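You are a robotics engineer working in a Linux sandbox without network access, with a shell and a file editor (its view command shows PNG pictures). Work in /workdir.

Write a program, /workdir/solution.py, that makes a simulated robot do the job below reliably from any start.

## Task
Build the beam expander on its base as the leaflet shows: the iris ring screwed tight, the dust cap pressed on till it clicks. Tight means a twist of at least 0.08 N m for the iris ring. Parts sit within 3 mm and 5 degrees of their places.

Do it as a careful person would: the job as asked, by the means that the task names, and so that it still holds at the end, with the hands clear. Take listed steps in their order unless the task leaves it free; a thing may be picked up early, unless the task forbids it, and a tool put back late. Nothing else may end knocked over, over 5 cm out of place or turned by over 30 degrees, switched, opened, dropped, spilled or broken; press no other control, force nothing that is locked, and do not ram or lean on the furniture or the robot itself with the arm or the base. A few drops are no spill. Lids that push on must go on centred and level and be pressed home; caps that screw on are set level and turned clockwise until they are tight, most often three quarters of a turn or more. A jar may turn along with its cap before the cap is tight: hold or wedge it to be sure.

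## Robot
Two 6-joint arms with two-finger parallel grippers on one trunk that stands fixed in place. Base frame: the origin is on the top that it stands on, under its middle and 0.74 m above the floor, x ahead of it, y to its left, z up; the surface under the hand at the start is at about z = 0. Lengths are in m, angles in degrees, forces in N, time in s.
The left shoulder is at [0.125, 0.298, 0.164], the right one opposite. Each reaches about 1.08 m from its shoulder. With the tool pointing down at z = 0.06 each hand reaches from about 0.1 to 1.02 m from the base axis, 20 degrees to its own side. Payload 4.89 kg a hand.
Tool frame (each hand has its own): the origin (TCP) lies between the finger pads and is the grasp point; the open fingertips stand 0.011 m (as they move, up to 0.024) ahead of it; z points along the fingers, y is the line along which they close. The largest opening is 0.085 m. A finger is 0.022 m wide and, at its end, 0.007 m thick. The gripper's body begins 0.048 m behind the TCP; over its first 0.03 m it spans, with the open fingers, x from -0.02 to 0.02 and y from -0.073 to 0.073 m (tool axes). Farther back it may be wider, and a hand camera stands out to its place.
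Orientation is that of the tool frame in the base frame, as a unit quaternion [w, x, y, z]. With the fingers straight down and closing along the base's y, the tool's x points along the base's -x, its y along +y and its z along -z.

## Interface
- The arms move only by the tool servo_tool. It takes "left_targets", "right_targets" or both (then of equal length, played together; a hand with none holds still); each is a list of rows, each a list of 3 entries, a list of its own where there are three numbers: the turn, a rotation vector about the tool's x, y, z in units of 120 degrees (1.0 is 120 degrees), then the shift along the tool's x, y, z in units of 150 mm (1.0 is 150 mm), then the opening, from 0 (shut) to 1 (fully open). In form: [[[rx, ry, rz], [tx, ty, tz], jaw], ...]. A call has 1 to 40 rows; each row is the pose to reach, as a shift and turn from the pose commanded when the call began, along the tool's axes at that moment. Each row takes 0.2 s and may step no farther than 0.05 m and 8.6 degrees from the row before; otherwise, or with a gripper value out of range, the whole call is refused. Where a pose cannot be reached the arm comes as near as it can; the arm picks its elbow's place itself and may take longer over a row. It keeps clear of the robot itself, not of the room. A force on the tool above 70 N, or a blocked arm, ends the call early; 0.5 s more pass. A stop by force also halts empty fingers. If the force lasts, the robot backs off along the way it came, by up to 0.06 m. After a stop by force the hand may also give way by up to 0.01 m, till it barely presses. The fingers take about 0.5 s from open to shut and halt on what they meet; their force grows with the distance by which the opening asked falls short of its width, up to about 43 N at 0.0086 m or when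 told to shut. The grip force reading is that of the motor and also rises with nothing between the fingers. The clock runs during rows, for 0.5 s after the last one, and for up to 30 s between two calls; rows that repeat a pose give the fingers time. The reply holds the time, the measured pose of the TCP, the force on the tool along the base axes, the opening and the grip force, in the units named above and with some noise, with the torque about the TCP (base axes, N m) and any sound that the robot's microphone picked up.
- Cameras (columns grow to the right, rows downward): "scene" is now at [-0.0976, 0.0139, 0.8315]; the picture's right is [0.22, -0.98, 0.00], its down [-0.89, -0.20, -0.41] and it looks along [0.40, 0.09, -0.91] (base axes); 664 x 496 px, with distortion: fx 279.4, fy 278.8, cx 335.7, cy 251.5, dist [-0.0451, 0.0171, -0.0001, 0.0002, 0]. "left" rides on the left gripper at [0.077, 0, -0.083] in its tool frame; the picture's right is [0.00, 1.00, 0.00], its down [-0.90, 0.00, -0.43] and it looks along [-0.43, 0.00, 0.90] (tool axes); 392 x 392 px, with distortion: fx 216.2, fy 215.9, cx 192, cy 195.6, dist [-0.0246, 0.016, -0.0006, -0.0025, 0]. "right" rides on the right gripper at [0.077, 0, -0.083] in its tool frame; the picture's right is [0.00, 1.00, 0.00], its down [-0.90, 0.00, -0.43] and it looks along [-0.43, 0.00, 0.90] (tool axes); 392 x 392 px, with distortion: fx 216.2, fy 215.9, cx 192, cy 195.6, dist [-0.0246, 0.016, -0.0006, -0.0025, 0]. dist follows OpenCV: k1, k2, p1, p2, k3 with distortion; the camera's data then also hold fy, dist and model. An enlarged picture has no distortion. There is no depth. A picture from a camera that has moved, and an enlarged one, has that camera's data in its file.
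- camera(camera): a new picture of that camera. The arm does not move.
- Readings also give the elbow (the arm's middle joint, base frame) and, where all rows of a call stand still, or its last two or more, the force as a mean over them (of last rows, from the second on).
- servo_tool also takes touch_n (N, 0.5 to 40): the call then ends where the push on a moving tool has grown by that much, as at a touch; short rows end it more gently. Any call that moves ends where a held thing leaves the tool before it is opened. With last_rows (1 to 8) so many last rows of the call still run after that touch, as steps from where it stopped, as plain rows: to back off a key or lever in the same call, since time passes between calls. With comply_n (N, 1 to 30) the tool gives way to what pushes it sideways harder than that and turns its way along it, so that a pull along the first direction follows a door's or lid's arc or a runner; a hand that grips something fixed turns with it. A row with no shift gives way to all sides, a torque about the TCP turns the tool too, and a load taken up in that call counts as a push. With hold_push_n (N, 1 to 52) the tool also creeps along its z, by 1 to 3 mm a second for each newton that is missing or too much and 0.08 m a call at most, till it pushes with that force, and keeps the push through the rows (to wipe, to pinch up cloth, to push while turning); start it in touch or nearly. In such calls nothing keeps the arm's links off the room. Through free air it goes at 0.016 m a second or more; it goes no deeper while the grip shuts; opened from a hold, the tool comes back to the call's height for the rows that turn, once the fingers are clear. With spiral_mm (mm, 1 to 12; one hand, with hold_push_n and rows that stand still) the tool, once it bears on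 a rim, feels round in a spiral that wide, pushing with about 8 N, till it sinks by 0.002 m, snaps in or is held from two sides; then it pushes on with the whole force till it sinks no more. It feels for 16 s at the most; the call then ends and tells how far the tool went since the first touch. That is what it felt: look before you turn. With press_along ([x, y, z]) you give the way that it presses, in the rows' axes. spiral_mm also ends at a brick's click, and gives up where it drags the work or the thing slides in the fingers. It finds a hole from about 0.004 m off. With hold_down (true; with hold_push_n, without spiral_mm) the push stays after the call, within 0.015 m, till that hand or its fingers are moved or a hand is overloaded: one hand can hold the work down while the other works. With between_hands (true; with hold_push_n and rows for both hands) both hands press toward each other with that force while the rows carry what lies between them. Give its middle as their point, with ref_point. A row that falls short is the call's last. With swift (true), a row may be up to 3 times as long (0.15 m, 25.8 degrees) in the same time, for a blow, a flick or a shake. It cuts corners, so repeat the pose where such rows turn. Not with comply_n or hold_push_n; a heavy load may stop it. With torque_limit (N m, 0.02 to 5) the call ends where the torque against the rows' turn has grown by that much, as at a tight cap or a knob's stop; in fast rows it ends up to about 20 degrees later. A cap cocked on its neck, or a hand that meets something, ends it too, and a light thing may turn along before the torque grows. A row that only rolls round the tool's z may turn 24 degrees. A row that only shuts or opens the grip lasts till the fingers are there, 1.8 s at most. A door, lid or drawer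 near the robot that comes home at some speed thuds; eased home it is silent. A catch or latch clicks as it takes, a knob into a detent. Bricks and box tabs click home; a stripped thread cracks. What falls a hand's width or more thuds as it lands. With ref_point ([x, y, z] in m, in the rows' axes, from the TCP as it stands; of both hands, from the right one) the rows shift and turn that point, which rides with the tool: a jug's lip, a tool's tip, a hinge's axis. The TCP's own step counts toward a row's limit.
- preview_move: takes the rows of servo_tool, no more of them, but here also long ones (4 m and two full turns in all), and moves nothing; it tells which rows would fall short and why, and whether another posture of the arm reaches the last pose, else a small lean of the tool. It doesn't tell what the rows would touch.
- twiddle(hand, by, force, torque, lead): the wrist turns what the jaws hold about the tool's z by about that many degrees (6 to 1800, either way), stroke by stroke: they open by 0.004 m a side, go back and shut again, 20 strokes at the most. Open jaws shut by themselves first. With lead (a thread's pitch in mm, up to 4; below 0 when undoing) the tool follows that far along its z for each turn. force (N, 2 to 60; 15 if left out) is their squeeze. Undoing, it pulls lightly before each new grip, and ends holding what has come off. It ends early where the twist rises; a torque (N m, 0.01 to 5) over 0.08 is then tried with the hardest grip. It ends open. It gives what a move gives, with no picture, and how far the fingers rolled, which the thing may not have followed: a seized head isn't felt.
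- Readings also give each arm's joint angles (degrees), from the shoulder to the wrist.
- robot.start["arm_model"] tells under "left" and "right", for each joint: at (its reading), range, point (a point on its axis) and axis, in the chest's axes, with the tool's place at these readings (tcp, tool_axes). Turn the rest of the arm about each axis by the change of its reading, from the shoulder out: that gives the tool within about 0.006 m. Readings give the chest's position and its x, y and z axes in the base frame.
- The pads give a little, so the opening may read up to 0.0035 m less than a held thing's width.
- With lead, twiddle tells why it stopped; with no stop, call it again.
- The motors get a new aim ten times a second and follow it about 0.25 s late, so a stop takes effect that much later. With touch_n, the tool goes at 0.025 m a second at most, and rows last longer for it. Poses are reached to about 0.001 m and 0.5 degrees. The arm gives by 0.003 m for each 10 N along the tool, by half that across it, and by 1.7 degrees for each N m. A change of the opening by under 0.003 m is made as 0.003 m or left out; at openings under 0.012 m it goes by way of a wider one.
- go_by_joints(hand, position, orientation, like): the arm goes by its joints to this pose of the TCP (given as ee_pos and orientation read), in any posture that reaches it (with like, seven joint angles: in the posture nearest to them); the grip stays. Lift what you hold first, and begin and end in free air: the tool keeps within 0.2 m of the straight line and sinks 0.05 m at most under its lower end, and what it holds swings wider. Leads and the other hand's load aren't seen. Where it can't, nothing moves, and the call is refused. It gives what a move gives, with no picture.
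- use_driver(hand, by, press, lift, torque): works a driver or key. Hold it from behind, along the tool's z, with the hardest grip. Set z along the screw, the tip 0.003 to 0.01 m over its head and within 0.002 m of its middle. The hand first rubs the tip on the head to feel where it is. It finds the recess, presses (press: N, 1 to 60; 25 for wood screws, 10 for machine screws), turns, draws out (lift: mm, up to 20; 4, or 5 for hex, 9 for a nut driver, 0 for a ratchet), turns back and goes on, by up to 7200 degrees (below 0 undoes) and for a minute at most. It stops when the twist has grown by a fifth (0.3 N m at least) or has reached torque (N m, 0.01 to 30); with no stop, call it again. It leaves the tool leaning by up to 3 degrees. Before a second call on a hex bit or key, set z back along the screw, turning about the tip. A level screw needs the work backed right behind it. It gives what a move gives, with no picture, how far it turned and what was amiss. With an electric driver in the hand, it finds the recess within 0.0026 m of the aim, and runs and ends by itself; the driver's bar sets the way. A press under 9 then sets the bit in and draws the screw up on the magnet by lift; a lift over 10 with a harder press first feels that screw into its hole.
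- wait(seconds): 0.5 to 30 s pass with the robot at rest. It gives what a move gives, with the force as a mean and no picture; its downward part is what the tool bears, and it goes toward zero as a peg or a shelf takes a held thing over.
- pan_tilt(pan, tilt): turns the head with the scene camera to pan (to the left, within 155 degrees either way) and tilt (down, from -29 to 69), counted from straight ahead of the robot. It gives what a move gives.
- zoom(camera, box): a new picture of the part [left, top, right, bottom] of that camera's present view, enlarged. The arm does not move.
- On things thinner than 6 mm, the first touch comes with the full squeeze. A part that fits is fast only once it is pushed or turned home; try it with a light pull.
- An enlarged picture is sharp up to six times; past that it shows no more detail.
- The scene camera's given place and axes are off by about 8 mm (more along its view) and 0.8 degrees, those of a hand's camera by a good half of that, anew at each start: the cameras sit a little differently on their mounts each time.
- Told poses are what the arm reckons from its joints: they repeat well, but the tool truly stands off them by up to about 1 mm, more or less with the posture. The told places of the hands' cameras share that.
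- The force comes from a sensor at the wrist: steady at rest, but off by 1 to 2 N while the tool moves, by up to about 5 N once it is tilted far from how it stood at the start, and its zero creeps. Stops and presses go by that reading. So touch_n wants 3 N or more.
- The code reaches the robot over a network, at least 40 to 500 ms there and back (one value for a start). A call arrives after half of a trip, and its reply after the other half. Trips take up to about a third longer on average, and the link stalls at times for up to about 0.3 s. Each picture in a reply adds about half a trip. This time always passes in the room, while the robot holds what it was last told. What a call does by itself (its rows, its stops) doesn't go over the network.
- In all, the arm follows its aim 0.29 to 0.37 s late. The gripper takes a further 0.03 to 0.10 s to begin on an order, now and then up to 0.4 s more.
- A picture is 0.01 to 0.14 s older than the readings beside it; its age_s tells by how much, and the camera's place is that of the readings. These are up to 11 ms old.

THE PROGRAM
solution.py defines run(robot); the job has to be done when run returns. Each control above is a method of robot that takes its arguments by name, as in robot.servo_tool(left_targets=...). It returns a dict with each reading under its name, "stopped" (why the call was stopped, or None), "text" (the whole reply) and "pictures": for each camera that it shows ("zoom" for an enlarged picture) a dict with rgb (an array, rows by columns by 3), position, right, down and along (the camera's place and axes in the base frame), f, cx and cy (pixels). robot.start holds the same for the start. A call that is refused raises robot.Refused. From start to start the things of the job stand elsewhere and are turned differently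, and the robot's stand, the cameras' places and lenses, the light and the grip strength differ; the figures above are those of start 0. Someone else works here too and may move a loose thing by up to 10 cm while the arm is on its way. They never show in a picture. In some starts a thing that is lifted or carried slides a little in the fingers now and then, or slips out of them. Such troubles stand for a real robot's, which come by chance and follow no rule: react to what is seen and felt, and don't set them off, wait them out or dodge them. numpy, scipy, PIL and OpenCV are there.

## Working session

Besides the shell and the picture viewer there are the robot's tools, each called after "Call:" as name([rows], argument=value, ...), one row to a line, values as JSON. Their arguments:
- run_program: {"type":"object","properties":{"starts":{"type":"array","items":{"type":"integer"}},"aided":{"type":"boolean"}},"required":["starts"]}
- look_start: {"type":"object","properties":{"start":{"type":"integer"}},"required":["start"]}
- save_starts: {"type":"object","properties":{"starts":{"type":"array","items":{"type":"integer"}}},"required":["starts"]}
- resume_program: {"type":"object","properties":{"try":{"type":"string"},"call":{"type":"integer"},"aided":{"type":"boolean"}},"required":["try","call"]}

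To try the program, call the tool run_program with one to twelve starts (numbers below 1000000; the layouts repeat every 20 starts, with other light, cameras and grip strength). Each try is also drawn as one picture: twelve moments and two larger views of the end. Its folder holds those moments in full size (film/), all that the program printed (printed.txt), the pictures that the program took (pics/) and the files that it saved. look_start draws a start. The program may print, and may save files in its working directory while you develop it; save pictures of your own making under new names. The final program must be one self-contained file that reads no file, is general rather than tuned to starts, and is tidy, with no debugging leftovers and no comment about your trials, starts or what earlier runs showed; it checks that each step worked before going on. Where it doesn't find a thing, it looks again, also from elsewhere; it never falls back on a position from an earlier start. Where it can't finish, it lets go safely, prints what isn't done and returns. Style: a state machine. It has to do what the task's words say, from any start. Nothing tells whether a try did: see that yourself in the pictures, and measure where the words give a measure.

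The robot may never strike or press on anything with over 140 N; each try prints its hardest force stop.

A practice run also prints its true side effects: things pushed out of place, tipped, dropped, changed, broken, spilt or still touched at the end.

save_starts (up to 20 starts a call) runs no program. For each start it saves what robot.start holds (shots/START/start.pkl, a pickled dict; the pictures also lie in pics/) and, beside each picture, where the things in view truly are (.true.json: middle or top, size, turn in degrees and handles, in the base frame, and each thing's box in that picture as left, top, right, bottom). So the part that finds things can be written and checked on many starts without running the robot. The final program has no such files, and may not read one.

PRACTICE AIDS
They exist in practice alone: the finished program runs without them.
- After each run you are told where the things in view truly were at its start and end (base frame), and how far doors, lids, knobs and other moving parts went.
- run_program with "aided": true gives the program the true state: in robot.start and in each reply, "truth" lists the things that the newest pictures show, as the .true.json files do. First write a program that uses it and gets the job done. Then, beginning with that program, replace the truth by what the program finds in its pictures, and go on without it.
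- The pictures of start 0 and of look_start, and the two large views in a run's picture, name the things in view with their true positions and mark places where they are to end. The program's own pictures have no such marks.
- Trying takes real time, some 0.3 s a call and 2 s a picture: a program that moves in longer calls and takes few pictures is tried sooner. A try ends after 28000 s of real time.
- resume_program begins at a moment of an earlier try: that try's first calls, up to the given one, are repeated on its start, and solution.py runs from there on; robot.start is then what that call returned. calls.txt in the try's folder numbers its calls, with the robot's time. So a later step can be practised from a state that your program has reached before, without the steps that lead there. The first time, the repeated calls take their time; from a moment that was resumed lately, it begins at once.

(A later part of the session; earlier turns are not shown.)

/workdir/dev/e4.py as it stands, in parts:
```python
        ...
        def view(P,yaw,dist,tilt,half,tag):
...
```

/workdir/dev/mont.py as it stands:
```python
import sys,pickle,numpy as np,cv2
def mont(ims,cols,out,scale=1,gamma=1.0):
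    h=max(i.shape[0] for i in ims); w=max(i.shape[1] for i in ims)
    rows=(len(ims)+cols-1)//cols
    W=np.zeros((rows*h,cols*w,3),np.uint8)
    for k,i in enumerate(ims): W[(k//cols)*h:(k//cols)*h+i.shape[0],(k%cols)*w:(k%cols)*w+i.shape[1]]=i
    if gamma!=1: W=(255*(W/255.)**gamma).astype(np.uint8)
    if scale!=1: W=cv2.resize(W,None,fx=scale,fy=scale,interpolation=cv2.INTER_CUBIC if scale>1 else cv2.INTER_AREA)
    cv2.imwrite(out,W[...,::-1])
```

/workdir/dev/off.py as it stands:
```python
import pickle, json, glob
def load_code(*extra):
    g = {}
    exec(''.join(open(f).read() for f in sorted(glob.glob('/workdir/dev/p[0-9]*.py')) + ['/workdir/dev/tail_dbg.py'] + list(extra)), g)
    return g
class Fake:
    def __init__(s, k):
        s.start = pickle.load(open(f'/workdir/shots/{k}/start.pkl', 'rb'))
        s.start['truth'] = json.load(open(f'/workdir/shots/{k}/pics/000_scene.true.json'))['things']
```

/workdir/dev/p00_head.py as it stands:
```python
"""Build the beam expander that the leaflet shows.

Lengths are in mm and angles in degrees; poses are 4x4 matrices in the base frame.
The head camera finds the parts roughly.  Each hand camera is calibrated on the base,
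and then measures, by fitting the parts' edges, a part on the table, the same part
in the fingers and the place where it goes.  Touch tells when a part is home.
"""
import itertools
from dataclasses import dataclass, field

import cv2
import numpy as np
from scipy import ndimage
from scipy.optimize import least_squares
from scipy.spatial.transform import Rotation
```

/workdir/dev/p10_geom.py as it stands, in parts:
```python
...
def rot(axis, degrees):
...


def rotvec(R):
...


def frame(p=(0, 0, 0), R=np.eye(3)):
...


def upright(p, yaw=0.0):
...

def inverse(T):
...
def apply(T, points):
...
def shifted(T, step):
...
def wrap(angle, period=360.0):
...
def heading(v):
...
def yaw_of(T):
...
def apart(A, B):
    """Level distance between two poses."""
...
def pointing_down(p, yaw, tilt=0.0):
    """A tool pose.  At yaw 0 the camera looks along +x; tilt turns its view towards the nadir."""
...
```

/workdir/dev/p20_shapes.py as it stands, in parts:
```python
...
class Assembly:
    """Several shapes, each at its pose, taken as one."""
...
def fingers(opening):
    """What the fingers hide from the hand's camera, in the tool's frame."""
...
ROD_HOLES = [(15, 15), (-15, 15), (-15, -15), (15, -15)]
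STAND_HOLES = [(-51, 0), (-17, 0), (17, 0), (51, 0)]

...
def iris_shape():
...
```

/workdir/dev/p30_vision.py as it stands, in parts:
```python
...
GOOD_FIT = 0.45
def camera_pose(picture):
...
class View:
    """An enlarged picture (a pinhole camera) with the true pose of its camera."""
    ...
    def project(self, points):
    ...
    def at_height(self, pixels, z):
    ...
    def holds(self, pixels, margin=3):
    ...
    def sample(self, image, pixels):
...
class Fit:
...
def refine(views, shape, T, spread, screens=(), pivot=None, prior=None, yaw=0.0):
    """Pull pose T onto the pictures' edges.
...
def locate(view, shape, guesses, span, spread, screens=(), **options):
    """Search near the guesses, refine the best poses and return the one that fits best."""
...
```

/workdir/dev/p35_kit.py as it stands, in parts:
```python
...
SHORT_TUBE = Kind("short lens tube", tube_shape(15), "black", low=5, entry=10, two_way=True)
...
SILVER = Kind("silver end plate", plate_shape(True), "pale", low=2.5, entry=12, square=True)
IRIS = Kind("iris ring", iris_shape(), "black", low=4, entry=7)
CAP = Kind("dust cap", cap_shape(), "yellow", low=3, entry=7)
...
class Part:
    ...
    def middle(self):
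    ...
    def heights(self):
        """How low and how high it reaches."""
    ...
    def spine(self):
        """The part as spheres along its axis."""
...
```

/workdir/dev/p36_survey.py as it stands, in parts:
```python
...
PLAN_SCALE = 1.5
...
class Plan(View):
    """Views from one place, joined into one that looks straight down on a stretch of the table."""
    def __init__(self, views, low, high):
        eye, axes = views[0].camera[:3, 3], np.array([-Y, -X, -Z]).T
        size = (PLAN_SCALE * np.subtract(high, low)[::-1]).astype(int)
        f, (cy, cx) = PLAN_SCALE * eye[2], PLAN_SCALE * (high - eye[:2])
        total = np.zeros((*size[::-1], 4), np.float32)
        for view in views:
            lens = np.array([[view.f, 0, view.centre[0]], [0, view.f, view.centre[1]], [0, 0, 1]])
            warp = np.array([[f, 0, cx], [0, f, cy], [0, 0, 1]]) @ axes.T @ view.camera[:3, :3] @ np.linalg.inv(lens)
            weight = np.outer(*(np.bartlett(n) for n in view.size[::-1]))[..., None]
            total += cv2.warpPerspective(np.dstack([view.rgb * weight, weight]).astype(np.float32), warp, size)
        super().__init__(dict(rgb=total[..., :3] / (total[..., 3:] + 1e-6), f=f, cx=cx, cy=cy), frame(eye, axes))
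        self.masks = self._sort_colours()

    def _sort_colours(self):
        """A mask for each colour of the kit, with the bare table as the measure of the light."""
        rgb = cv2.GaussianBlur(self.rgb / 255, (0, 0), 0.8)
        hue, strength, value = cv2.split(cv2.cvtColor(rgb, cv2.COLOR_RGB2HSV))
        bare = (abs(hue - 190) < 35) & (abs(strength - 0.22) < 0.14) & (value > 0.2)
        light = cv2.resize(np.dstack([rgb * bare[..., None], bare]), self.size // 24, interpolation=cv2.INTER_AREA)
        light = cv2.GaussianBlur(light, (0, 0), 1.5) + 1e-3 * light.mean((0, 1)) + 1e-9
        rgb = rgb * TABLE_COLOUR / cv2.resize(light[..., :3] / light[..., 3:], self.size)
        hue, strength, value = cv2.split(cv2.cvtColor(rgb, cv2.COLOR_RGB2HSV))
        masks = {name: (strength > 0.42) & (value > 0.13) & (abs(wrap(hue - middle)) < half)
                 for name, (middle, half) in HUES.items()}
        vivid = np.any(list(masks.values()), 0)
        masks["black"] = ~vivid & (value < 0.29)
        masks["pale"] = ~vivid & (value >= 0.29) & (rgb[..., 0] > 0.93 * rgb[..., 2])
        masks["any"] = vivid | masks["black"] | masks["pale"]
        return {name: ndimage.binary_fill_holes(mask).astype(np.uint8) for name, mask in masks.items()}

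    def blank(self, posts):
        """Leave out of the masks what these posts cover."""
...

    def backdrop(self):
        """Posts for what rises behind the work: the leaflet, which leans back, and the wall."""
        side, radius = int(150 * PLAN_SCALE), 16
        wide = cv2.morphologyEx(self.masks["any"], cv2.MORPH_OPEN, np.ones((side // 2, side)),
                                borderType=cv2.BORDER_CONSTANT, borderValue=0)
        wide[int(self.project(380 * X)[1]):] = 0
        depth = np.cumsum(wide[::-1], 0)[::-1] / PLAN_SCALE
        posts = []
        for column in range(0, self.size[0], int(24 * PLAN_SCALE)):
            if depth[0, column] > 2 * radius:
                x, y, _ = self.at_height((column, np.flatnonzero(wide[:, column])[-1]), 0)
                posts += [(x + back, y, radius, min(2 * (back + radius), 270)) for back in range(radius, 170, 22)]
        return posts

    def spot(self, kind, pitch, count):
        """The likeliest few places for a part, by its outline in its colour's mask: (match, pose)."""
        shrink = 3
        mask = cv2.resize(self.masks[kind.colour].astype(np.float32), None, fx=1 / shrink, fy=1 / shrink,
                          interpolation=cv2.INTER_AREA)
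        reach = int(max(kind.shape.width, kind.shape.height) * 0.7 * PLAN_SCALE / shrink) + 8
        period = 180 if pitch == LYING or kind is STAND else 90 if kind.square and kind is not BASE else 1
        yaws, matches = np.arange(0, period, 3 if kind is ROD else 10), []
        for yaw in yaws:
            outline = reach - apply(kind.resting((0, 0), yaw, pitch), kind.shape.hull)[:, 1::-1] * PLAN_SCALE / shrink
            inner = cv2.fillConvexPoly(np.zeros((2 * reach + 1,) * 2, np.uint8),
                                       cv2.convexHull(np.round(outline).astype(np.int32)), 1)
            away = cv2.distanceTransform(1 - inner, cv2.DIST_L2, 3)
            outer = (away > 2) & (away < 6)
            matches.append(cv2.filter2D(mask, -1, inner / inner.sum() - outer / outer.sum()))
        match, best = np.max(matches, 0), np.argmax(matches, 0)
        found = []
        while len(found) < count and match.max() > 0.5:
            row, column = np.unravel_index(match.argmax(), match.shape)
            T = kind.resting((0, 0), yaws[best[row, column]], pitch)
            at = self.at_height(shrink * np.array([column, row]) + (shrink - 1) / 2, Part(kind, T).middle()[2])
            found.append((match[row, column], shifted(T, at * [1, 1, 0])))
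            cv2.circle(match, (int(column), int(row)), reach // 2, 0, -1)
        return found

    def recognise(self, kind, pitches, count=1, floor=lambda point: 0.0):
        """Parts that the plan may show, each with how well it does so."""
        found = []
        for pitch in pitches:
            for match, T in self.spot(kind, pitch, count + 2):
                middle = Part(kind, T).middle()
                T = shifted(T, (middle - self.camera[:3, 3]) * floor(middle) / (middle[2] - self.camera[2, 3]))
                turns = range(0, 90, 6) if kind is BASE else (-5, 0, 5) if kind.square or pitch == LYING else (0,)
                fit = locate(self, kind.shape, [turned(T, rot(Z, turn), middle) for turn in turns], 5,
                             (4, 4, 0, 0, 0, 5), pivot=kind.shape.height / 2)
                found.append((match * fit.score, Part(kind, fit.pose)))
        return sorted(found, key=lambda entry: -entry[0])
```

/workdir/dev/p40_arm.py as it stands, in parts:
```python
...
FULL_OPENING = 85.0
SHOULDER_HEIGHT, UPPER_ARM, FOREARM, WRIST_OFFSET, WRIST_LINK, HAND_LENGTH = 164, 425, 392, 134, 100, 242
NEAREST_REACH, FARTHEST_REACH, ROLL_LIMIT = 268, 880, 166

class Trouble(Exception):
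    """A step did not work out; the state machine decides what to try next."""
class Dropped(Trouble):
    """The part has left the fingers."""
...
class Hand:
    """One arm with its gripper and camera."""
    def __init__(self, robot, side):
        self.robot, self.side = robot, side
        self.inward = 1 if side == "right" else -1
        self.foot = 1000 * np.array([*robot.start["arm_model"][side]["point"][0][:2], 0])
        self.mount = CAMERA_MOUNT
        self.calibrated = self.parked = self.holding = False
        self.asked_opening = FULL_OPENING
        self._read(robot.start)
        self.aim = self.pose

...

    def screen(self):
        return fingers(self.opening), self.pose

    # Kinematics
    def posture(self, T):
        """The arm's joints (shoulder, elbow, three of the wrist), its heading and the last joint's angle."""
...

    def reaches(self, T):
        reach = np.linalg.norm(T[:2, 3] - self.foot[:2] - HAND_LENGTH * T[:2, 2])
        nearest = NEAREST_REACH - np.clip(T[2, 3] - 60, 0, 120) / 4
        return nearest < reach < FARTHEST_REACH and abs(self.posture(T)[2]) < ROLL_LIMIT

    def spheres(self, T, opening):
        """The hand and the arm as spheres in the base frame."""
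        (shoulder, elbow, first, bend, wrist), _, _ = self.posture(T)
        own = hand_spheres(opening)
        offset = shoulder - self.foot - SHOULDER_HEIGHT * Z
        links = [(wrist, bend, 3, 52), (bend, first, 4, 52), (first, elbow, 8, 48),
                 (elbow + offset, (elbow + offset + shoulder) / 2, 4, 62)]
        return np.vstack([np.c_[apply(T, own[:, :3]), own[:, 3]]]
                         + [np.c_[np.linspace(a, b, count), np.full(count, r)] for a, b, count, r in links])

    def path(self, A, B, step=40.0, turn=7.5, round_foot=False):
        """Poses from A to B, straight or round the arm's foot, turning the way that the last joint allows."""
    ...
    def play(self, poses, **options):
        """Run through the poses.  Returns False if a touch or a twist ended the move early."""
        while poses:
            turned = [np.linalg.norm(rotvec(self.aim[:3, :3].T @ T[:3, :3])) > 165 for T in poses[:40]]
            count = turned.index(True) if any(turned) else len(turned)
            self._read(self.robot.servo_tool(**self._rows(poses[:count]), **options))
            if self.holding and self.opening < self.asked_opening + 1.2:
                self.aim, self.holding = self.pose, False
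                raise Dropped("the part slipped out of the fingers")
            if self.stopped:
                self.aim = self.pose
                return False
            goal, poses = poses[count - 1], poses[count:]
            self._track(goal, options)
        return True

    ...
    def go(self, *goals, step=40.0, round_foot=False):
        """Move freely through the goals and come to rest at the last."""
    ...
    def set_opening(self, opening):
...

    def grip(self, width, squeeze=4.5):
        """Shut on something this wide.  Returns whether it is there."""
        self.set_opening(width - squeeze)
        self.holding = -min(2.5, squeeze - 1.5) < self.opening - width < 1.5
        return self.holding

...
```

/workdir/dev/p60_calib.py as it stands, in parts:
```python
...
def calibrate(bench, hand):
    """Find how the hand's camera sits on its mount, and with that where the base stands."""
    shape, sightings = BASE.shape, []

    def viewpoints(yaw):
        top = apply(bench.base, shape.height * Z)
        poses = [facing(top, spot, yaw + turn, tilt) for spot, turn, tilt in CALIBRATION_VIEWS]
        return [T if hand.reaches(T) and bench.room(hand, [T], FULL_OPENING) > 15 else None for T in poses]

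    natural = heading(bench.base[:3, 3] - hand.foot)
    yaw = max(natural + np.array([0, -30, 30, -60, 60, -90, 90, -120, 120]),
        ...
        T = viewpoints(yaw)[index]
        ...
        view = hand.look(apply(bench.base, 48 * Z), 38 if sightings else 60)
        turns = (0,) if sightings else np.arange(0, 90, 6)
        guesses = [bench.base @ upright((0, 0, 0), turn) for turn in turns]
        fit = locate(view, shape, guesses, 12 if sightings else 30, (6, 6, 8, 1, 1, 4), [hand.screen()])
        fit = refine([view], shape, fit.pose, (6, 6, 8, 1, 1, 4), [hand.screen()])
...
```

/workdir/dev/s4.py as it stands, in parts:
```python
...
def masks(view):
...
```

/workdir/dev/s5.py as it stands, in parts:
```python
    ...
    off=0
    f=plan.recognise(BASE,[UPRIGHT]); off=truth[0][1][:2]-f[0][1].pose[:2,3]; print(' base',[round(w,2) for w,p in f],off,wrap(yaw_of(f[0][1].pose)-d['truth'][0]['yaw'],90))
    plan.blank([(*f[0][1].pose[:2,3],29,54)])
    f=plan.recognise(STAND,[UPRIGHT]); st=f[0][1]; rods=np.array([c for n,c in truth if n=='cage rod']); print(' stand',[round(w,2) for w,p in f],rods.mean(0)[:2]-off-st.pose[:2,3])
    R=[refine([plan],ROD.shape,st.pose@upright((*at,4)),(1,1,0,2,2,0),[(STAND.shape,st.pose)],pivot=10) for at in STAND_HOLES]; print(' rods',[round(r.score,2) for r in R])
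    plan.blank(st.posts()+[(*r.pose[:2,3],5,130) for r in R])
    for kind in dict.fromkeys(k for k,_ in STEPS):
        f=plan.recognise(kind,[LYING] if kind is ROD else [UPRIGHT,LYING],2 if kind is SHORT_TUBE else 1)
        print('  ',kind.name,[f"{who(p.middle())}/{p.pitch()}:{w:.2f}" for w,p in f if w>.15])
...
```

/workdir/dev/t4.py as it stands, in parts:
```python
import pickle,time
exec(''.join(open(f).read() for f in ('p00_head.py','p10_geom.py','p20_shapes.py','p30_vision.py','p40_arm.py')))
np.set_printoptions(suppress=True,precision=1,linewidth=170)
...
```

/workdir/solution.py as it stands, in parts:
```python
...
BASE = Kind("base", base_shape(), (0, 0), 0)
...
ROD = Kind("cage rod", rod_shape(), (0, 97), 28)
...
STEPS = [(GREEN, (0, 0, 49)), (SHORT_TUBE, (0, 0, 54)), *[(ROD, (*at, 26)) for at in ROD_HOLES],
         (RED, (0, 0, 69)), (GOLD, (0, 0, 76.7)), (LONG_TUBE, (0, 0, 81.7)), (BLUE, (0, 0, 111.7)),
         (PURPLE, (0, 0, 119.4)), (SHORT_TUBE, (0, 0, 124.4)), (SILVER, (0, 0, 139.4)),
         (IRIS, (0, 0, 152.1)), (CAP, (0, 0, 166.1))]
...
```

```bash
cd /workdir/dev
python3 - <<'EOF'
s=open('p36_survey.py').read()
s=s.replace('''        self.masks = self._sort_colours()
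''','''        self.masks, self.free = self._sort_colours()
''')
s=s.replace('''"""A mask for each colour of the kit, with the bare table as the measure of the light."""''','''"""A mask for each colour of the kit, with the bare table as the measure of the light, and the table's mask."""''')
a=s.index('        vivid = np.any(list'); b=s.index('    def backdrop')
s=s[:a]+'''        vivid = ndimage.binary_dilation(np.any(list(masks.values()), 0), iterations=2)
        masks["black"] = ~vivid & (value < 0.29)
        masks["pale"] = ~vivid & (value >= 0.29) & (rgb[..., 0] > 0.93 * rgb[..., 2])
        masks["plain"] = masks["black"] | masks["pale"]
        masks["any"] = vivid | masks["plain"]
        patches = ndimage.label(ndimage.binary_opening(~masks["any"], iterations=3))[0]
        table = np.argwhere(patches == 1 + np.bincount(patches.ravel(), minlength=2)[1:].argmax())[:, ::-1]
        table = ndimage.binary_erosion(self._filled(table), iterations=int(10 * PLAN_SCALE))
        return {name: ndimage.binary_fill_holes(mask) for name, mask in masks.items()}, table

    def _filled(self, pixels):
        """The convex hull of some pixels, as a mask."""
        mask = np.zeros(self.size[::-1], np.uint8)
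        if len(pixels):
            cv2.fillConvexPoly(mask, cv2.convexHull(np.round(np.clip(pixels, -1e4, 1e4)).astype(np.int32)), 1)
        return mask > 0

    def exclude(self, posts):
        """Look for no parts in what these posts cover."""
        ring = np.array([rot(Z, a) @ X for a in range(0, 360, 30)])
        for x, y, radius, top in posts:
            self.free &= ~self._filled(self.project(np.vstack([[x, y, z] + (radius + 3) * ring for z in (0, top)])))

'''+s[b:]
s=s.replace('cv2.morphologyEx(self.masks["any"], cv2','cv2.morphologyEx(self.masks["any"].astype(np.uint8), cv2')
s=s.replace('''        mask = cv2.resize(self.masks[kind.colour].astype(np.float32), None, fx=1 / shrink, fy=1 / shrink,
                          interpolation=cv2.INTER_AREA)
''','''        mask, free = (cv2.resize(image.astype(np.float32), None, fx=1 / shrink, fy=1 / shrink,
                                 interpolation=cv2.INTER_AREA) for image in (self.masks[kind.colour], self.free))
''')
s=s.replace('match, best = np.max(matches, 0), np.argmax(matches, 0)','match, best = np.max(matches, 0) * free, np.argmax(matches, 0)')
s=s.replace('''"""The likeliest few places for a part, by its outline in its colour's mask: (match, pose)."""''','''"""The likeliest few poses of a part, by its outline in its colour's mask."""''')
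s=s.replace('found.append((match[row, column], shifted(T, at * [1, 1, 0])))','found.append(shifted(T, at * [1, 1, 0]))')
s=s.replace('match.max() > 0.5','match.max() > 0.4')
s=s.replace('''    def recognise(self, kind, pitches, count=1, floor''','''    def overlap(self, part):
        """How well the part's silhouette agrees with its colour's mask, from 0 to 1."""
        inner = self._filled(self.project(apply(part.pose, part.kind.shape.hull)))
        near = cv2.dilate(inner.astype(np.uint8), np.ones((21, 21))) > 0
        mask = self.masks[part.kind.colour]
        return (mask & inner).sum() / max((mask & near | inner).sum(), 1)

    def recognise(self, kind, pitches, floor''')
s=s.replace('for match, T in self.spot(kind, pitch, count + 2):','for T in self.spot(kind, pitch, 6):')
s=s.replace('for turn in turns], 5,','for turn in turns], 8,')
s=s.replace('''                found.append((match * fit.score, Part(kind, fit.pose)))''','''                part = Part(kind, fit.pose)
                found.append((fit.score * self.overlap(part) ** 2, part))''')
open('p36_survey.py','w').write(s)
s=open('p35_kit.py').read()
s=s.replace('iris_shape(), "black"','iris_shape(), "plain"')
open('p35_kit.py','w').write(s)
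s=open('s5.py').read()
s=s.replace('.blank(','.exclude(').replace(',2 if kind is SHORT_TUBE else 1)',')').replace('round(w,2)','round(float(w),2)').replace('round(r.score,2)','round(float(r.score),2)').replace('w>.15','w>.25')
open('s5.py','w').write(s)
EOF
(python3 s5.py 20 21 22 26 29 > /tmp/a.txt & python3 s5.py 31 33 35 37 38 > /tmp/b.txt; wait); cat /tmp/a.txt /tmp/b.txt | grep -v "green lens\|purple lens\|red cage\|blue cage"
```

```text
20 140 foot [476. -80.  16.  64.] [734.67 376.    16.   270.  ] 1.6218504905700684
 base [0.77, 0.21, 0.09, 0.08, 0.06, 0.04] [-2.36 -0.15] 0.35860218635795604
 stand [0.79, 0.15, 0.11, 0.08, 0.03, 0.01] [ 1.95 -0.16]
 rods [0.83, 0.77, 0.84, 0.83]
   short lens tube ['short1/0:0.70', 'short1/0:0.64', 'iris3/0:0.40', 'long8/0:0.32']
   cage rod []
   gold waveplate cell ['gold1/0:0.74']
   long lens tube ['long1/0:0.59', 'iris3/0:0.41', 'short3/0:0.37', 'long2/90:0.32', 'short8/0:0.29']
   silver end plate ['silver3/0:0.50']
   iris ring ['iris1/0:0.75', 'long5/90:0.30', 'short1/0:0.29']
   dust cap ['dust1/0:0.75']
10.585529565811157
21 140 foot [ 501.33 -272.     16.     64.  ] [748.67 184.    16.   270.  ] 1.469057321548462
 base [0.74, 0.18, 0.09, 0.08, 0.08, 0.06] [11.26 15.56] 0.1436259444437411
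 stand [0.84, 0.08, 0.05, 0.04, 0.03, 0.03] [0.08 1.27]
 rods [0.8, 0.77, 0.8, 0.82]
   short lens tube ['short2/0:0.70', 'short1/0:0.70', 'long13/0:0.34', 'long13/0:0.34']
   cage rod []
   gold waveplate cell ['gold3/0:0.70']
   long lens tube ['long4/0:0.68', 'long4/0:0.68', 'short7/0:0.31', 'short8/0:0.29']
   silver end plate ['silver0/0:0.59']
   iris ring ['iris2/0:0.79', 'long2/90:0.31', 'short2/0:0.30', 'silver6/90:0.30', 'iris9/90:0.29', 'short1/0:0.29', 'short5/90:0.26']
   dust cap ['dust1/0:0.72']
9.461606740951538
22 133 foot [ 570.67 -272.     16.     64.  ] [776.67 160.    16.   270.  ] 1.2312602996826172
 base [0.65, 0.13, 0.1, 0.09, 0.06, 0.05] [-22.29  -3.87] -0.8188929762046939
 stand [0.77, 0.09, 0.08, 0.07, 0.04, 0.02] [-3.08 -2.43]
 rods [0.86, 0.81, 0.75, 0.84]
   short lens tube ['short3/0:0.70', 'short2/0:0.67', 'long9/0:0.35', 'long9/0:0.35']
   cage rod []
   gold waveplate cell ['gold3/0:0.74']
   long lens tube ['long1/0:0.65', 'long1/0:0.65', 'long2/90:0.51', 'short6/0:0.36', 'short8/0:0.28']
   silver end plate ['silver4/0:0.62', 'silver4/90:0.30', 'silver4/90:0.30']
   iris ring ['iris3/0:0.79', 'long5/90:0.31']
   dust cap ['dust2/0:0.73']
9.852155447006226
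26 147 foot [ 481.33 -296.     16.     64.  ] [766.67 184.    16.   270.  ] 1.3011553287506104
 base [0.72, 0.18, 0.1, 0.07, 0.06, 0.06] [ -7.74 -13.85] -0.009112432269432702
 stand [0.82, 0.11, 0.09, 0.06, 0.06, 0.02] [-1.9  -1.19]
 rods [0.81, 0.84, 0.86, 0.86]
   short lens tube ['short1/0:0.65', 'short2/0:0.60', 'long8/0:0.34', 'long8/0:0.34']
   cage rod []
   gold waveplate cell ['gold3/0:0.75']
   long lens tube ['long3/0:0.58', 'long3/0:0.58', 'short2/0:0.48', 'long4/90:0.37', 'short2/0:0.30']
   silver end plate ['silver4/0:0.54', 'silver6/90:0.31']
   iris ring ['iris2/0:0.81', 'iris9/90:0.34', 'short3/0:0.33', 'silver4/90:0.32', 'short3/0:0.30', 'long7/90:0.30', 'silver3/0:0.28']
   dust cap ['dust1/0:0.72']
9.557608842849731
29 140 foot [ 531.33 -224.     16.     64.  ] [770. 232.  16. 270.] 1.221358299255371
 base [0.67, 0.15, 0.1, 0.07, 0.04, 0.04] [-15.8   -0.18] 0.6386757574260002
 stand [0.8, 0.08, 0.04, 0.03] [ 0.92 -2.27]
 rods [0.77, 0.78, 0.79, 0.84]
   short lens tube ['short3/0:0.61', 'short2/0:0.61', 'iris5/0:0.42', 'long10/0:0.33']
   cage rod []
   gold waveplate cell ['gold4/0:0.74']
   long lens tube ['long3/0:0.58', 'iris2/0:0.36', 'short6/0:0.27', 'short6/0:0.26']
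   silver end plate ['silver3/0:0.57']
   iris ring ['iris3/0:0.73', 'long5/90:0.33', 'silver3/90:0.31', 'silver9/90:0.28', 'long9/0:0.27', 'short1/0:0.27', 'short4/90:0.27', 'short2/0:0.26']
   dust cap ['dust5/0:0.79']
8.930985927581787
31 147 foot [ 519.33 -224.     16.     64.  ] [789.33 256.    16.   270.  ] 1.7676644325256348
 base [0.69, 0.22, 0.1, 0.08, 0.07] [-2.61  6.47] -0.39380749216093136
 stand [0.57, 0.12, 0.1, 0.09, 0.08, 0.05] [-7.01 -2.89]
 rods [0.81, 0.63, 0.79, 0.58]
   short lens tube ['short4/0:0.75', 'short9/0:0.73', 'long13/0:0.35', 'long14/0:0.33']
   cage rod []
   gold waveplate cell ['gold6/0:0.79']
   long lens tube ['long4/0:0.73', 'long4/0:0.72', 'long3/90:0.51', 'short4/0:0.36', 'short2/0:0.30']
   silver end plate ['silver3/0:0.60']
   iris ring ['iris6/0:0.80', 'iris2/90:0.33', 'silver3/0:0.30', 'long5/90:0.27', 'short8/90:0.27', 'short8/0:0.26']
   dust cap ['dust6/0:0.80']
10.26265287399292
33 140 foot [ 498.67 -200.     16.     64.  ] [785.33 256.    16.   270.  ] 1.4307520389556885
 base [0.68, 0.21, 0.1, 0.09, 0.09, 0.04] [-1.06  9.61] -0.07351691777418523
 stand [0.55, 0.18, 0.11, 0.07, 0.03, 0.03] [1.85 6.19]
 rods [0.77, 0.8, 0.86, 0.83]
   short lens tube ['short4/0:0.52', 'short3/0:0.51', 'long5/0:0.36']
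   cage rod []
   gold waveplate cell ['gold4/0:0.70']
   long lens tube ['long4/0:0.61', 'long5/90:0.35', 'short5/0:0.32', 'short4/0:0.29']
   silver end plate ['silver8/0:0.53', 'silver10/90:0.37']
   iris ring ['iris4/0:0.76', 'silver5/90:0.36', 'long6/90:0.34', 'short5/0:0.26']
   dust cap ['dust3/0:0.66']
9.472343921661377
35 140 foot [ 542. -344.   16.   64.] [766. 112.  16. 270.] 1.2376623153686523
 base [0.74, 0.22, 0.09, 0.08, 0.06, 0.06] [-0.86 -2.21] 1.0039952357165305
 stand [0.79, 0.13, 0.12, 0.07, 0.06, 0.04] [ 2.37 -1.94]
 rods [0.77, 0.81, 0.84, 0.79]
   short lens tube ['short2/0:0.67', 'short3/0:0.65', 'long12/0:0.35', 'long12/0:0.35']
   cage rod []
   gold waveplate cell ['gold4/0:0.73', '?365,573/0:0.45']
   long lens tube ['long3/0:0.64', 'long3/0:0.64', 'short10/0:0.28', 'short9/0:0.27']
   silver end plate ['silver2/0:0.61']
   iris ring ['iris4/0:0.84', 'short4/0:0.30', 'short6/90:0.30', 'long8/90:0.30', 'short5/0:0.28', 'silver2/0:0.28']
   dust cap ['dust1/0:0.74']
9.55350399017334
37 140 foot [ 521.33 -272.     16.     64.  ] [792. 184.  16. 270.] 1.254544973373413
 base [0.63, 0.19, 0.1, 0.09, 0.06, 0.04] [12.7 -0.7] 1.3185981546833148
 stand [0.75, 0.07, 0.06, 0.05, 0.01] [2.54 2.16]
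 rods [0.79, 0.79, 0.8, 0.83]
   short lens tube ['short5/0:0.68', 'short2/0:0.63', 'long11/0:0.30']
   cage rod []
   gold waveplate cell ['gold7/0:0.69']
   long lens tube ['long2/0:0.57', 'short2/0:0.36', 'long2/90:0.34', 'short7/0:0.27']
   silver end plate ['silver5/0:0.61']
   iris ring ['iris6/0:0.77', 'long6/90:0.34', 'silver7/90:0.32']
   dust cap ['dust3/0:0.75']
10.19478464126587
38 140 foot [ 500.67 -128.     16.     64.  ] [728.67 328.    16.   270.  ] 1.209162712097168
 base [0.74, 0.21, 0.11, 0.09, 0.05, 0.04] [-0.85  1.81] -0.014368014261378903
 stand [0.79, 0.09, 0.08, 0.03, 0.02] [-0.9  -1.04]
 rods [0.77, 0.8, 0.79, 0.82]
   short lens tube ['short1/0:0.66', 'short3/0:0.58', 'long14/0:0.38', 'long14/0:0.32']
   cage rod []
   gold waveplate cell ['gold2/0:0.72']
   long lens tube ['long2/0:0.67', 'long2/0:0.67', 'long2/90:0.45', 'long2/90:0.45', 'short7/0:0.31']
   silver end plate ['silver1/0:0.67']
   iris ring ['iris3/0:0.82', 'long3/90:0.31', 'short4/90:0.29', 'short1/0:0.29', 'silver9/90:0.28', 'short3/0:0.25']
   dust cap ['dust1/0:0.62']
9.207688570022583
```

```bash
cd /workdir/dev
python3 - <<'EOF'
s=open('p36_survey.py').read()
s=s.replace('patches = ndimage.label(ndimage.binary_opening(~masks["any"], iterations=3))[0]','patches = ndimage.label(ndimage.binary_opening(bare, iterations=3))[0]')
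s=s.replace('''    def backdrop(self):''','''    def shows(self, point):
        """Whether a point is in view over the free table."""
        pixel = self.project(point)
        return bool(self.holds(pixel) and self.free[int(pixel[1]), int(pixel[0])])

    def backdrop(self):''')
s=s.replace('floor=lambda point: 0.0','floor=lambda point: 0.0')
open('p36_survey.py','w').write(s)

s=open('p00_head.py').read()
s=s.replace('import itertools\nfrom dataclasses import dataclass, field\n','from collections import Counter\nfrom dataclasses import dataclass\nfrom enum import Enum, auto\n')
open('p00_head.py','w').write(s)

s=open('p40_arm.py').read()
s=s.replace('NEAREST_REACH, FARTHEST_REACH, ROLL_LIMIT = 268, 880, 166','NEAREST_REACH, ARM_SPANS, ROLL_LIMIT = 268, (160, 790), 166\nPARK_HEIGHT = 430.0')
s=s.replace('''        self.calibrated = self.parked = self.holding = False
''','''        self.rest = self._high_pose(-self.inward * 125)
        self.calibrated = self.parked = False
        self.load = None          # the part in the fingers, posed in the tool's frame
''')
s=s.replace('''    def screen(self):
        return fingers(self.opening), self.pose
''','''    def screens(self, with_load=False):
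        """What of the hand may hide things from its camera."""
        load = [(self.load.kind.shape, self.pose @ self.load.pose)] if with_load and self.load else []
        return [(fingers(self.opening), self.pose)] + load
''')
a=s.index('    def reaches(self, T):'); b=s.index('    def spheres(self, T')
s=s[:a]+'''    def reaches(self, T):
        (shoulder, _, first, bend, wrist), _, roll = self.posture(T)
        nearest = NEAREST_REACH - np.clip(wrist[2] - HAND_LENGTH - 60, 0, 120) / 4
        return (np.linalg.norm((wrist - self.foot)[:2]) > nearest and bend[2] > 65 and abs(roll) < ROLL_LIMIT
                and ARM_SPANS[0] < np.linalg.norm(first - shoulder) < ARM_SPANS[1])

'''+s[b:]
s=s.replace('''            if self.holding and self.opening < self.asked_opening + 1.2:
                self.aim, self.holding = self.pose, False
                raise Dropped("the part slipped out of the fingers")''','''            if self.load and self.opening < self.asked_opening + 1.2:
                self.aim, lost, self.load = self.pose, self.load, None
                raise Dropped(f"the {lost.kind.name} slipped out of the fingers")''')
a=s.index('    def grip(self')
s=s[:a]+'''    def grip(self, part):
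        """Shut on a part and take it as the load."""
        width = part.kind.shape.width
        self.set_opening(width - 4.5)
        if not -2.5 < self.opening - width < 1.5:
            self.set_opening(width + 10)
            raise Trouble(f"the fingers did not get the {part.kind.name}")
        pose = inverse(self.pose) @ part.pose
        self.load = Part(part.kind, shifted(pose, -Part(part.kind, pose).middle()[1] * Y))

    def release(self, gap=8.0):
        opening, self.load = self.load.kind.shape.width + gap, None
        self.set_opening(opening)

    def _high_pose(self, bearing):
        return pointing_down(self.foot + rot(Z, bearing) @ (400 * X) + PARK_HEIGHT * Z, bearing)

    def park(self):
        """Swing the arm back over its own side, out of the other arm's way and of the head camera's view."""
        if not self.parked:
            raised = shifted(self.aim, max(330 - self.aim[2, 3], 0) * Z)
            self.go(raised, self._high_pose(np.clip(heading(self.aim[:3, 3] - self.foot), -50, 50)))
            self.go(self.rest, step=46, round_foot=True)
            self.parked = True

    def unpark(self):
        if self.parked:
            self.go(self._high_pose(self.inward * 35), step=46, round_foot=True)
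'''
open('p40_arm.py','w').write(s)

s=open('p60_calib.py').read()
s=s.replace('[hand.screen()]','hand.screens()').replace('''        turns = (0,) if sightings else np.arange(0, 90, 6)
''','''        turns = (0,) if sightings else (-6, 0, 6)
''')
s=s.replace('''    shape, sightings = BASE.shape, []
''','''    shape, sightings = BASE.shape, []
    hand.asked_opening = FULL_OPENING
''')
open('p60_calib.py','w').write(s)
EOF
cat > p50_bench.py <<'EOF'


# ---------------------------------------------------------------- the bench

MAST = [(0, 0, 52, 65), *[(x, 0, 36, 112) for x in (48, 0, -48, -96)],
        *[(-0.23 * (z - 140), 0, 24, z) for z in range(160, 900, 40)]]
HEAD_AREA = np.array([-40, -640]), np.array([720, 640])
LIKELY_PART = 0.35


class Bench:
    """What stands on the table.  Obstacles are posts: (x, y, radius, top)."""

    def __init__(self, robot):
        self.robot = robot
        self.hands = [Hand(robot, "right"), Hand(robot, "left")]
        self.base = self.stand = None
        self.built = []                # posed in the base's own frame
        self.loose, self.backdrop = [], []
        self.head_error = np.zeros(3)
        self.spoilt = []               # tool poses that have led to trouble

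    def tower(self, *more):
        """The base with what has been built on it, in the base's own frame."""
        return Assembly([(BASE.shape, np.eye(4))] + [(part.kind.shape, part.pose) for part in (*self.built, *more)])

    def missing(self):
        """How many parts of each kind are neither built in nor known to lie somewhere."""
        return Counter(kind for kind, _ in STEPS) - Counter(part.kind for part in self.built + self.loose)

    def floor(self, point):
        """The height of what a part over this point lies on."""
        if np.linalg.norm(point[:2] - self.base[:2, 3]) < 55:
            return 12.0
        on_stand = self.stand and np.all(abs(apply(inverse(self.stand.pose), point)[:2]) < (68, 18))
        return 26.0 if on_stand else 0.0

    # Finding things

    def head_plan(self):
        """The table as the head camera sees it, joined from enlarged pictures."""
        self.robot.pan_tilt(pan=0, tilt=62)
        lens = self.robot.camera(camera="scene")["pictures"]["scene"]
        whole = View(lens, camera_pose(lens))
        corners = whole.project(np.array([[a[0], b[1], 0] for a in HEAD_AREA for b in HEAD_AREA]))
        first, size = np.maximum(corners.min(0), 0), whole.size / 5
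        last = np.minimum(corners.max(0), whole.size) - size
        columns, rows = (np.linspace(a, b, 1 + int(np.ceil((b - a) / (n - 6)))) for a, b, n in zip(first, last, size))
        boxes = [[int(k) for k in (u, v, u + size[0], v + size[1])] for u in columns for v in rows]
        tiles = [self.robot.zoom(camera="scene", box=box)["pictures"]["zoom"] for box in boxes]
        return Plan([View(tile, shifted(camera_pose(tile), self.head_error)) for tile in tiles], *HEAD_AREA)

    def survey(self):
        """Find the leaflet, the base, the rod stand and the loose parts with the head camera."""
        for hand in self.hands:
            hand.park()
        plan = self.head_plan()
        self.backdrop = plan.backdrop()
        plan.exclude(self.backdrop)
        self._find_base(plan)
        plan.exclude([(*self.base[:2, 3], 29, self.tower().height)])
        worth, stand = max(plan.recognise(STAND, [UPRIGHT]), key=lambda entry: entry[0], default=(0, None))
        if worth > LIKELY_PART:
            self.stand = stand
        hidden, self.loose = [part for part in self.loose if not plan.shows(part.middle())], []
        self.gather(plan)
        self.loose += [part for part in hidden if self.missing()[part.kind] and self._vacant(part)]

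    def _find_base(self, plan):
        tower, fits = self.tower(), []
        for T in plan.spot(BASE, UPRIGHT, 3):
            guesses = [T @ upright((0, 0, 0), turn) for turn in range(0, 90, 6)]
            fits.append(locate(plan, BASE.shape if not self.built else tower, guesses, 8, (4, 4, 0, 0, 0, 5)))
        fit = max(fits, key=lambda fit: fit.score, default=Fit(None))
        if fit.score < GOOD_FIT:
            if self.base is None:
                raise Trouble("the base is not in view")
        elif self.base is None or apart(fit.pose, self.base) > 8:
            turns = [fit.pose @ upright((0, 0, 0), turn) for turn in (0, 90, 180, 270)]
            green = cv2.blur(plan.masks["green"].astype(np.float32), (15, 15))
            self.base = max(turns, key=lambda T: plan.sample(green, plan.project(apply(T, [FIBRE_TIP]))))

    def gather(self, plan):
        """Take the missing parts that a plan shows in among the loose ones."""
        if self.stand:
            screens = [(STAND.shape, self.stand.pose), (self.tower(), self.base)]
            for at in STAND_HOLES:
                rod = Part(ROD, self.stand.pose @ upright((*at, 4)))
                if self.missing()[ROD] and self._vacant(rod):
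                    fit = refine([plan], ROD.shape, rod.pose, (2, 2, 0, 2, 2, 0), screens, pivot=10)
                    if fit.score > GOOD_FIT:
                        self.loose.append(Part(ROD, fit.pose))
        plan.exclude([post for part in self._standing_about() for post in part.posts()])
        found = [entry for kind in self.missing()
                 for entry in plan.recognise(kind, [LYING] if kind is ROD else [UPRIGHT, LYING], self.floor)]
        for worth, part in sorted(found, key=lambda entry: -entry[0]):
            if worth > LIKELY_PART and self.missing()[part.kind] and self._vacant(part):
                self.loose.append(part)

    def _vacant(self, part):
        return all(np.linalg.norm(part.middle() - other.middle()) > 20 for other in self.loose)

    def _standing_about(self):
        return self.loose + [self.stand] * bool(self.stand)

    def correct_head(self, error):
        """Move all that the head camera has seen by the error that a hand's camera has found."""
        self.head_error = self.head_error + error
        self.backdrop = [np.add(post, [*error[:2], 0, 0]) for post in self.backdrop]
        for part in self._standing_about():
            part.pose = shifted(part.pose, error)

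    # Keeping clear

    def posts(self, but=None):
        """All obstacles but one part, or but the base with what is on it."""
        posts = [*MAST, *self.backdrop] + [(*hand.foot[:2], 85, 240) for hand in self.hands]
        posts += [post for part in self._standing_about() if part is not but for post in part.posts()]
        if but is not BASE:
            posts += [(*apply(self.base, x * X)[:2], radius, top) for x, radius, top in BASE_POSTS]
            posts += [post for part in self.built for post in Part(part.kind, self.base @ part.pose).posts()]
        return np.array(posts, float)

    def room(self, hand, poses, opening, posts, load=None):
        """The least gap between the arm (with a load) at these poses and the posts or the other, parked arm."""
        spheres = [hand.spheres(T, opening) for T in poses]
        spheres = np.vstack(spheres + [Part(load.kind, T @ load.pose).spine() for T in poses if load])
        aside = np.linalg.norm(spheres[:, None, :2] - posts[:, :2], axis=2) - posts[:, 2]
        above = spheres[:, 2:3] - posts[:, 3]
        gaps = np.where((aside > 0) & (above > 0), np.hypot(aside, above), np.maximum(aside, above)).min(1)
        other = next(other for other in self.hands if other is not hand)
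        theirs = other.spheres(other.rest, FULL_OPENING)
        between = (np.linalg.norm(spheres[:, None, :3] - theirs[:, :3], axis=2) - theirs[:, 3]).min(1) - 15
        return (np.minimum(gaps, between) - spheres[:, 3]).min()

    def best(self, hand, options, opening, but=None, enough=16.0):
        """Of several options (each a list of tool poses) the roomiest and handiest one, with its rating."""
        rated, posts = [(-np.inf, None)], self.posts(but)
        for poses in options:
            if all(hand.reaches(T) for T in poses):
                room = self.room(hand, poses, opening, posts)
                roll = max(abs(hand.posture(T)[2]) for T in poses)
                spoilt = sum(apart(T, poses[0]) < 30 and np.linalg.norm(rotvec(T[:3, :3].T @ poses[0][:3, :3])) < 20
                             for T in self.spoilt)
                if room > 1:
                    rated.append((min(room, enough) - roll / 60 - 8 * spoilt, poses))
        return max(rated, key=lambda entry: entry[0])

    def use(self, hand):
        """Only one arm is over the table at a time."""
        for other in self.hands:
            if other is not hand:
                other.park()
        hand.unpark()

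    def travel(self, hand, goal, margin=14.0):
        """Go up, across and down to the goal, by the lowest way that is clear."""
        start, load, posts, ways = hand.aim, hand.load, self.posts(), []
        lowest = 185.0
        if load:
            lowest = 45 + max(T[2, 3] - Part(load.kind, T @ load.pose).heights()[0] for T in (start, goal))
        for height in np.arange(max(start[2, 3], goal[2, 3], lowest), 490, 20):
            up, over = (shifted(T, (height - T[2, 3]) * Z) for T in (start, goal))
            for round_foot in (False, True):
                poses = hand.path(up, over, 25, 12, round_foot)
                if all(hand.reaches(T) for T in poses[1:]):
                    room = self.room(hand, [up] + poses, hand.asked_opening, posts, load)
                    ways.append((min(room, margin), up, over, round_foot))
            if any(way[0] == margin for way in ways):
                break
        room, up, over, round_foot = max(ways, key=lambda way: way[0], default=(0, None, None, None))
        if room <= 0:
            raise Trouble(f"the {hand.side} arm has no clear way")
        goals = [T for T, before in ((up, start), (over, up), (goal, over)) if not np.allclose(T, before, atol=1e-3)]
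        hand.go(*goals or [goal], step=30 if load else 42, round_foot=round_foot)
EOF
python3 - <<'EOF'
s=open('/workdir/dev/p20_shapes.py').read()
s=s.replace('''STAND_HOLES =''','''FIBRE_TIP = (41, 0, 33)
BASE_POSTS = [(0, 56, 12), (0, 28, 54), (26, 13, 46), (41, 8, 41)]     # x, radius, top
STAND_HOLES =''')
open('/workdir/dev/p20_shapes.py','w').write(s)
s=open('/workdir/dev/p60_calib.py').read()
s=s.replace('bench.room(hand, [T], FULL_OPENING) > 15','bench.room(hand, [T], FULL_OPENING, bench.posts()) > 15')
open('/workdir/dev/p60_calib.py','w').write(s)
EOF
cat > s6.py <<'EOF'
from off import *
from mont import mont
globals().update(load_code())
def load(s): return pickle.load(open(f'/workdir/runs/022_start{s}/tiles.pkl','rb'))
ims=[]
for s in (20,21,22,26,29,31,33,35,37,38):
    d=load(s)
    plan=Plan([View(t,camera_pose(t)) for t in d['tiles']],*HEAD_AREA)
    b=Bench(Fake(s%20)); b._find_base(plan); 
    P=apply(inverse(b.base),plan.at_height(np.argwhere(plan.masks['green'])[:,::-1],33)); P=P[np.linalg.norm(P[:,:2],axis=1)<58]
    print(s,wrap(yaw_of(b.base)-d['truth'][0]['yaw']).round(1),P.min(0),P.max(0),plan.camera[:3,3]-b.base[:3,3])
    u=plan.project(apply(b.base,30*Z)); im=plan.rgb.astype(np.uint8).copy()
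    for x,r,top in BASE_POSTS:
        for a in range(0,360,10):
            q=plan.project(apply(b.base,[x+r*np.cos(np.radians(a)),r*np.sin(np.radians(a)),top])); im[int(q[1]),int(q[0])]=(255,0,0)
    ims.append(cv2.getRectSubPix(im,(190,190),(float(u[0]),float(u[1]))))
mont(ims,5,'/workdir/pics/a.png',2)
EOF
python3 s6.py
```

```text
20 0.4 [31.4  -5.26 33.  ] [42.81  5.33 33.  ] [-248.06  -68.05  836.  ]
21 0.1 [32.98 -5.02 33.  ] [42.66  5.11 33.  ] [-262.34  -25.54  836.1 ]
22 -0.8 [33.06 -4.98 33.  ] [42.44  7.14 33.  ] [-528.99  141.13  836.1 ]
26 -0.0 [30.54 -5.91 33.  ] [44.26  4.99 33.  ] [-455.34   45.05  836.2 ]
29 0.6 [31.64 -5.63 33.  ] [42.31  5.04 33.  ] [-336.6   -86.08  836.  ]
31 -0.4 [31.74 -5.87 33.  ] [44.41  5.24 33.  ] [-319.31  192.37  836.  ]
33 -0.1 [30.67 -5.51 33.  ] [42.18  4.95 33.  ] [-304.96  -21.39  835.9 ]
35 1.0 [33.34 -5.64 33.  ] [43.08  4.85 33.  ] [-218.56  105.89  836.1 ]
37 1.3 [30.12 -5.12 33.  ] [43.87  5.29 33.  ] [-493.1  -72.7  836. ]
38 -0.0 [33.9  -5.33 33.  ] [43.75  5.01 33.  ] [-371.65  -43.19  835.9 ]
```

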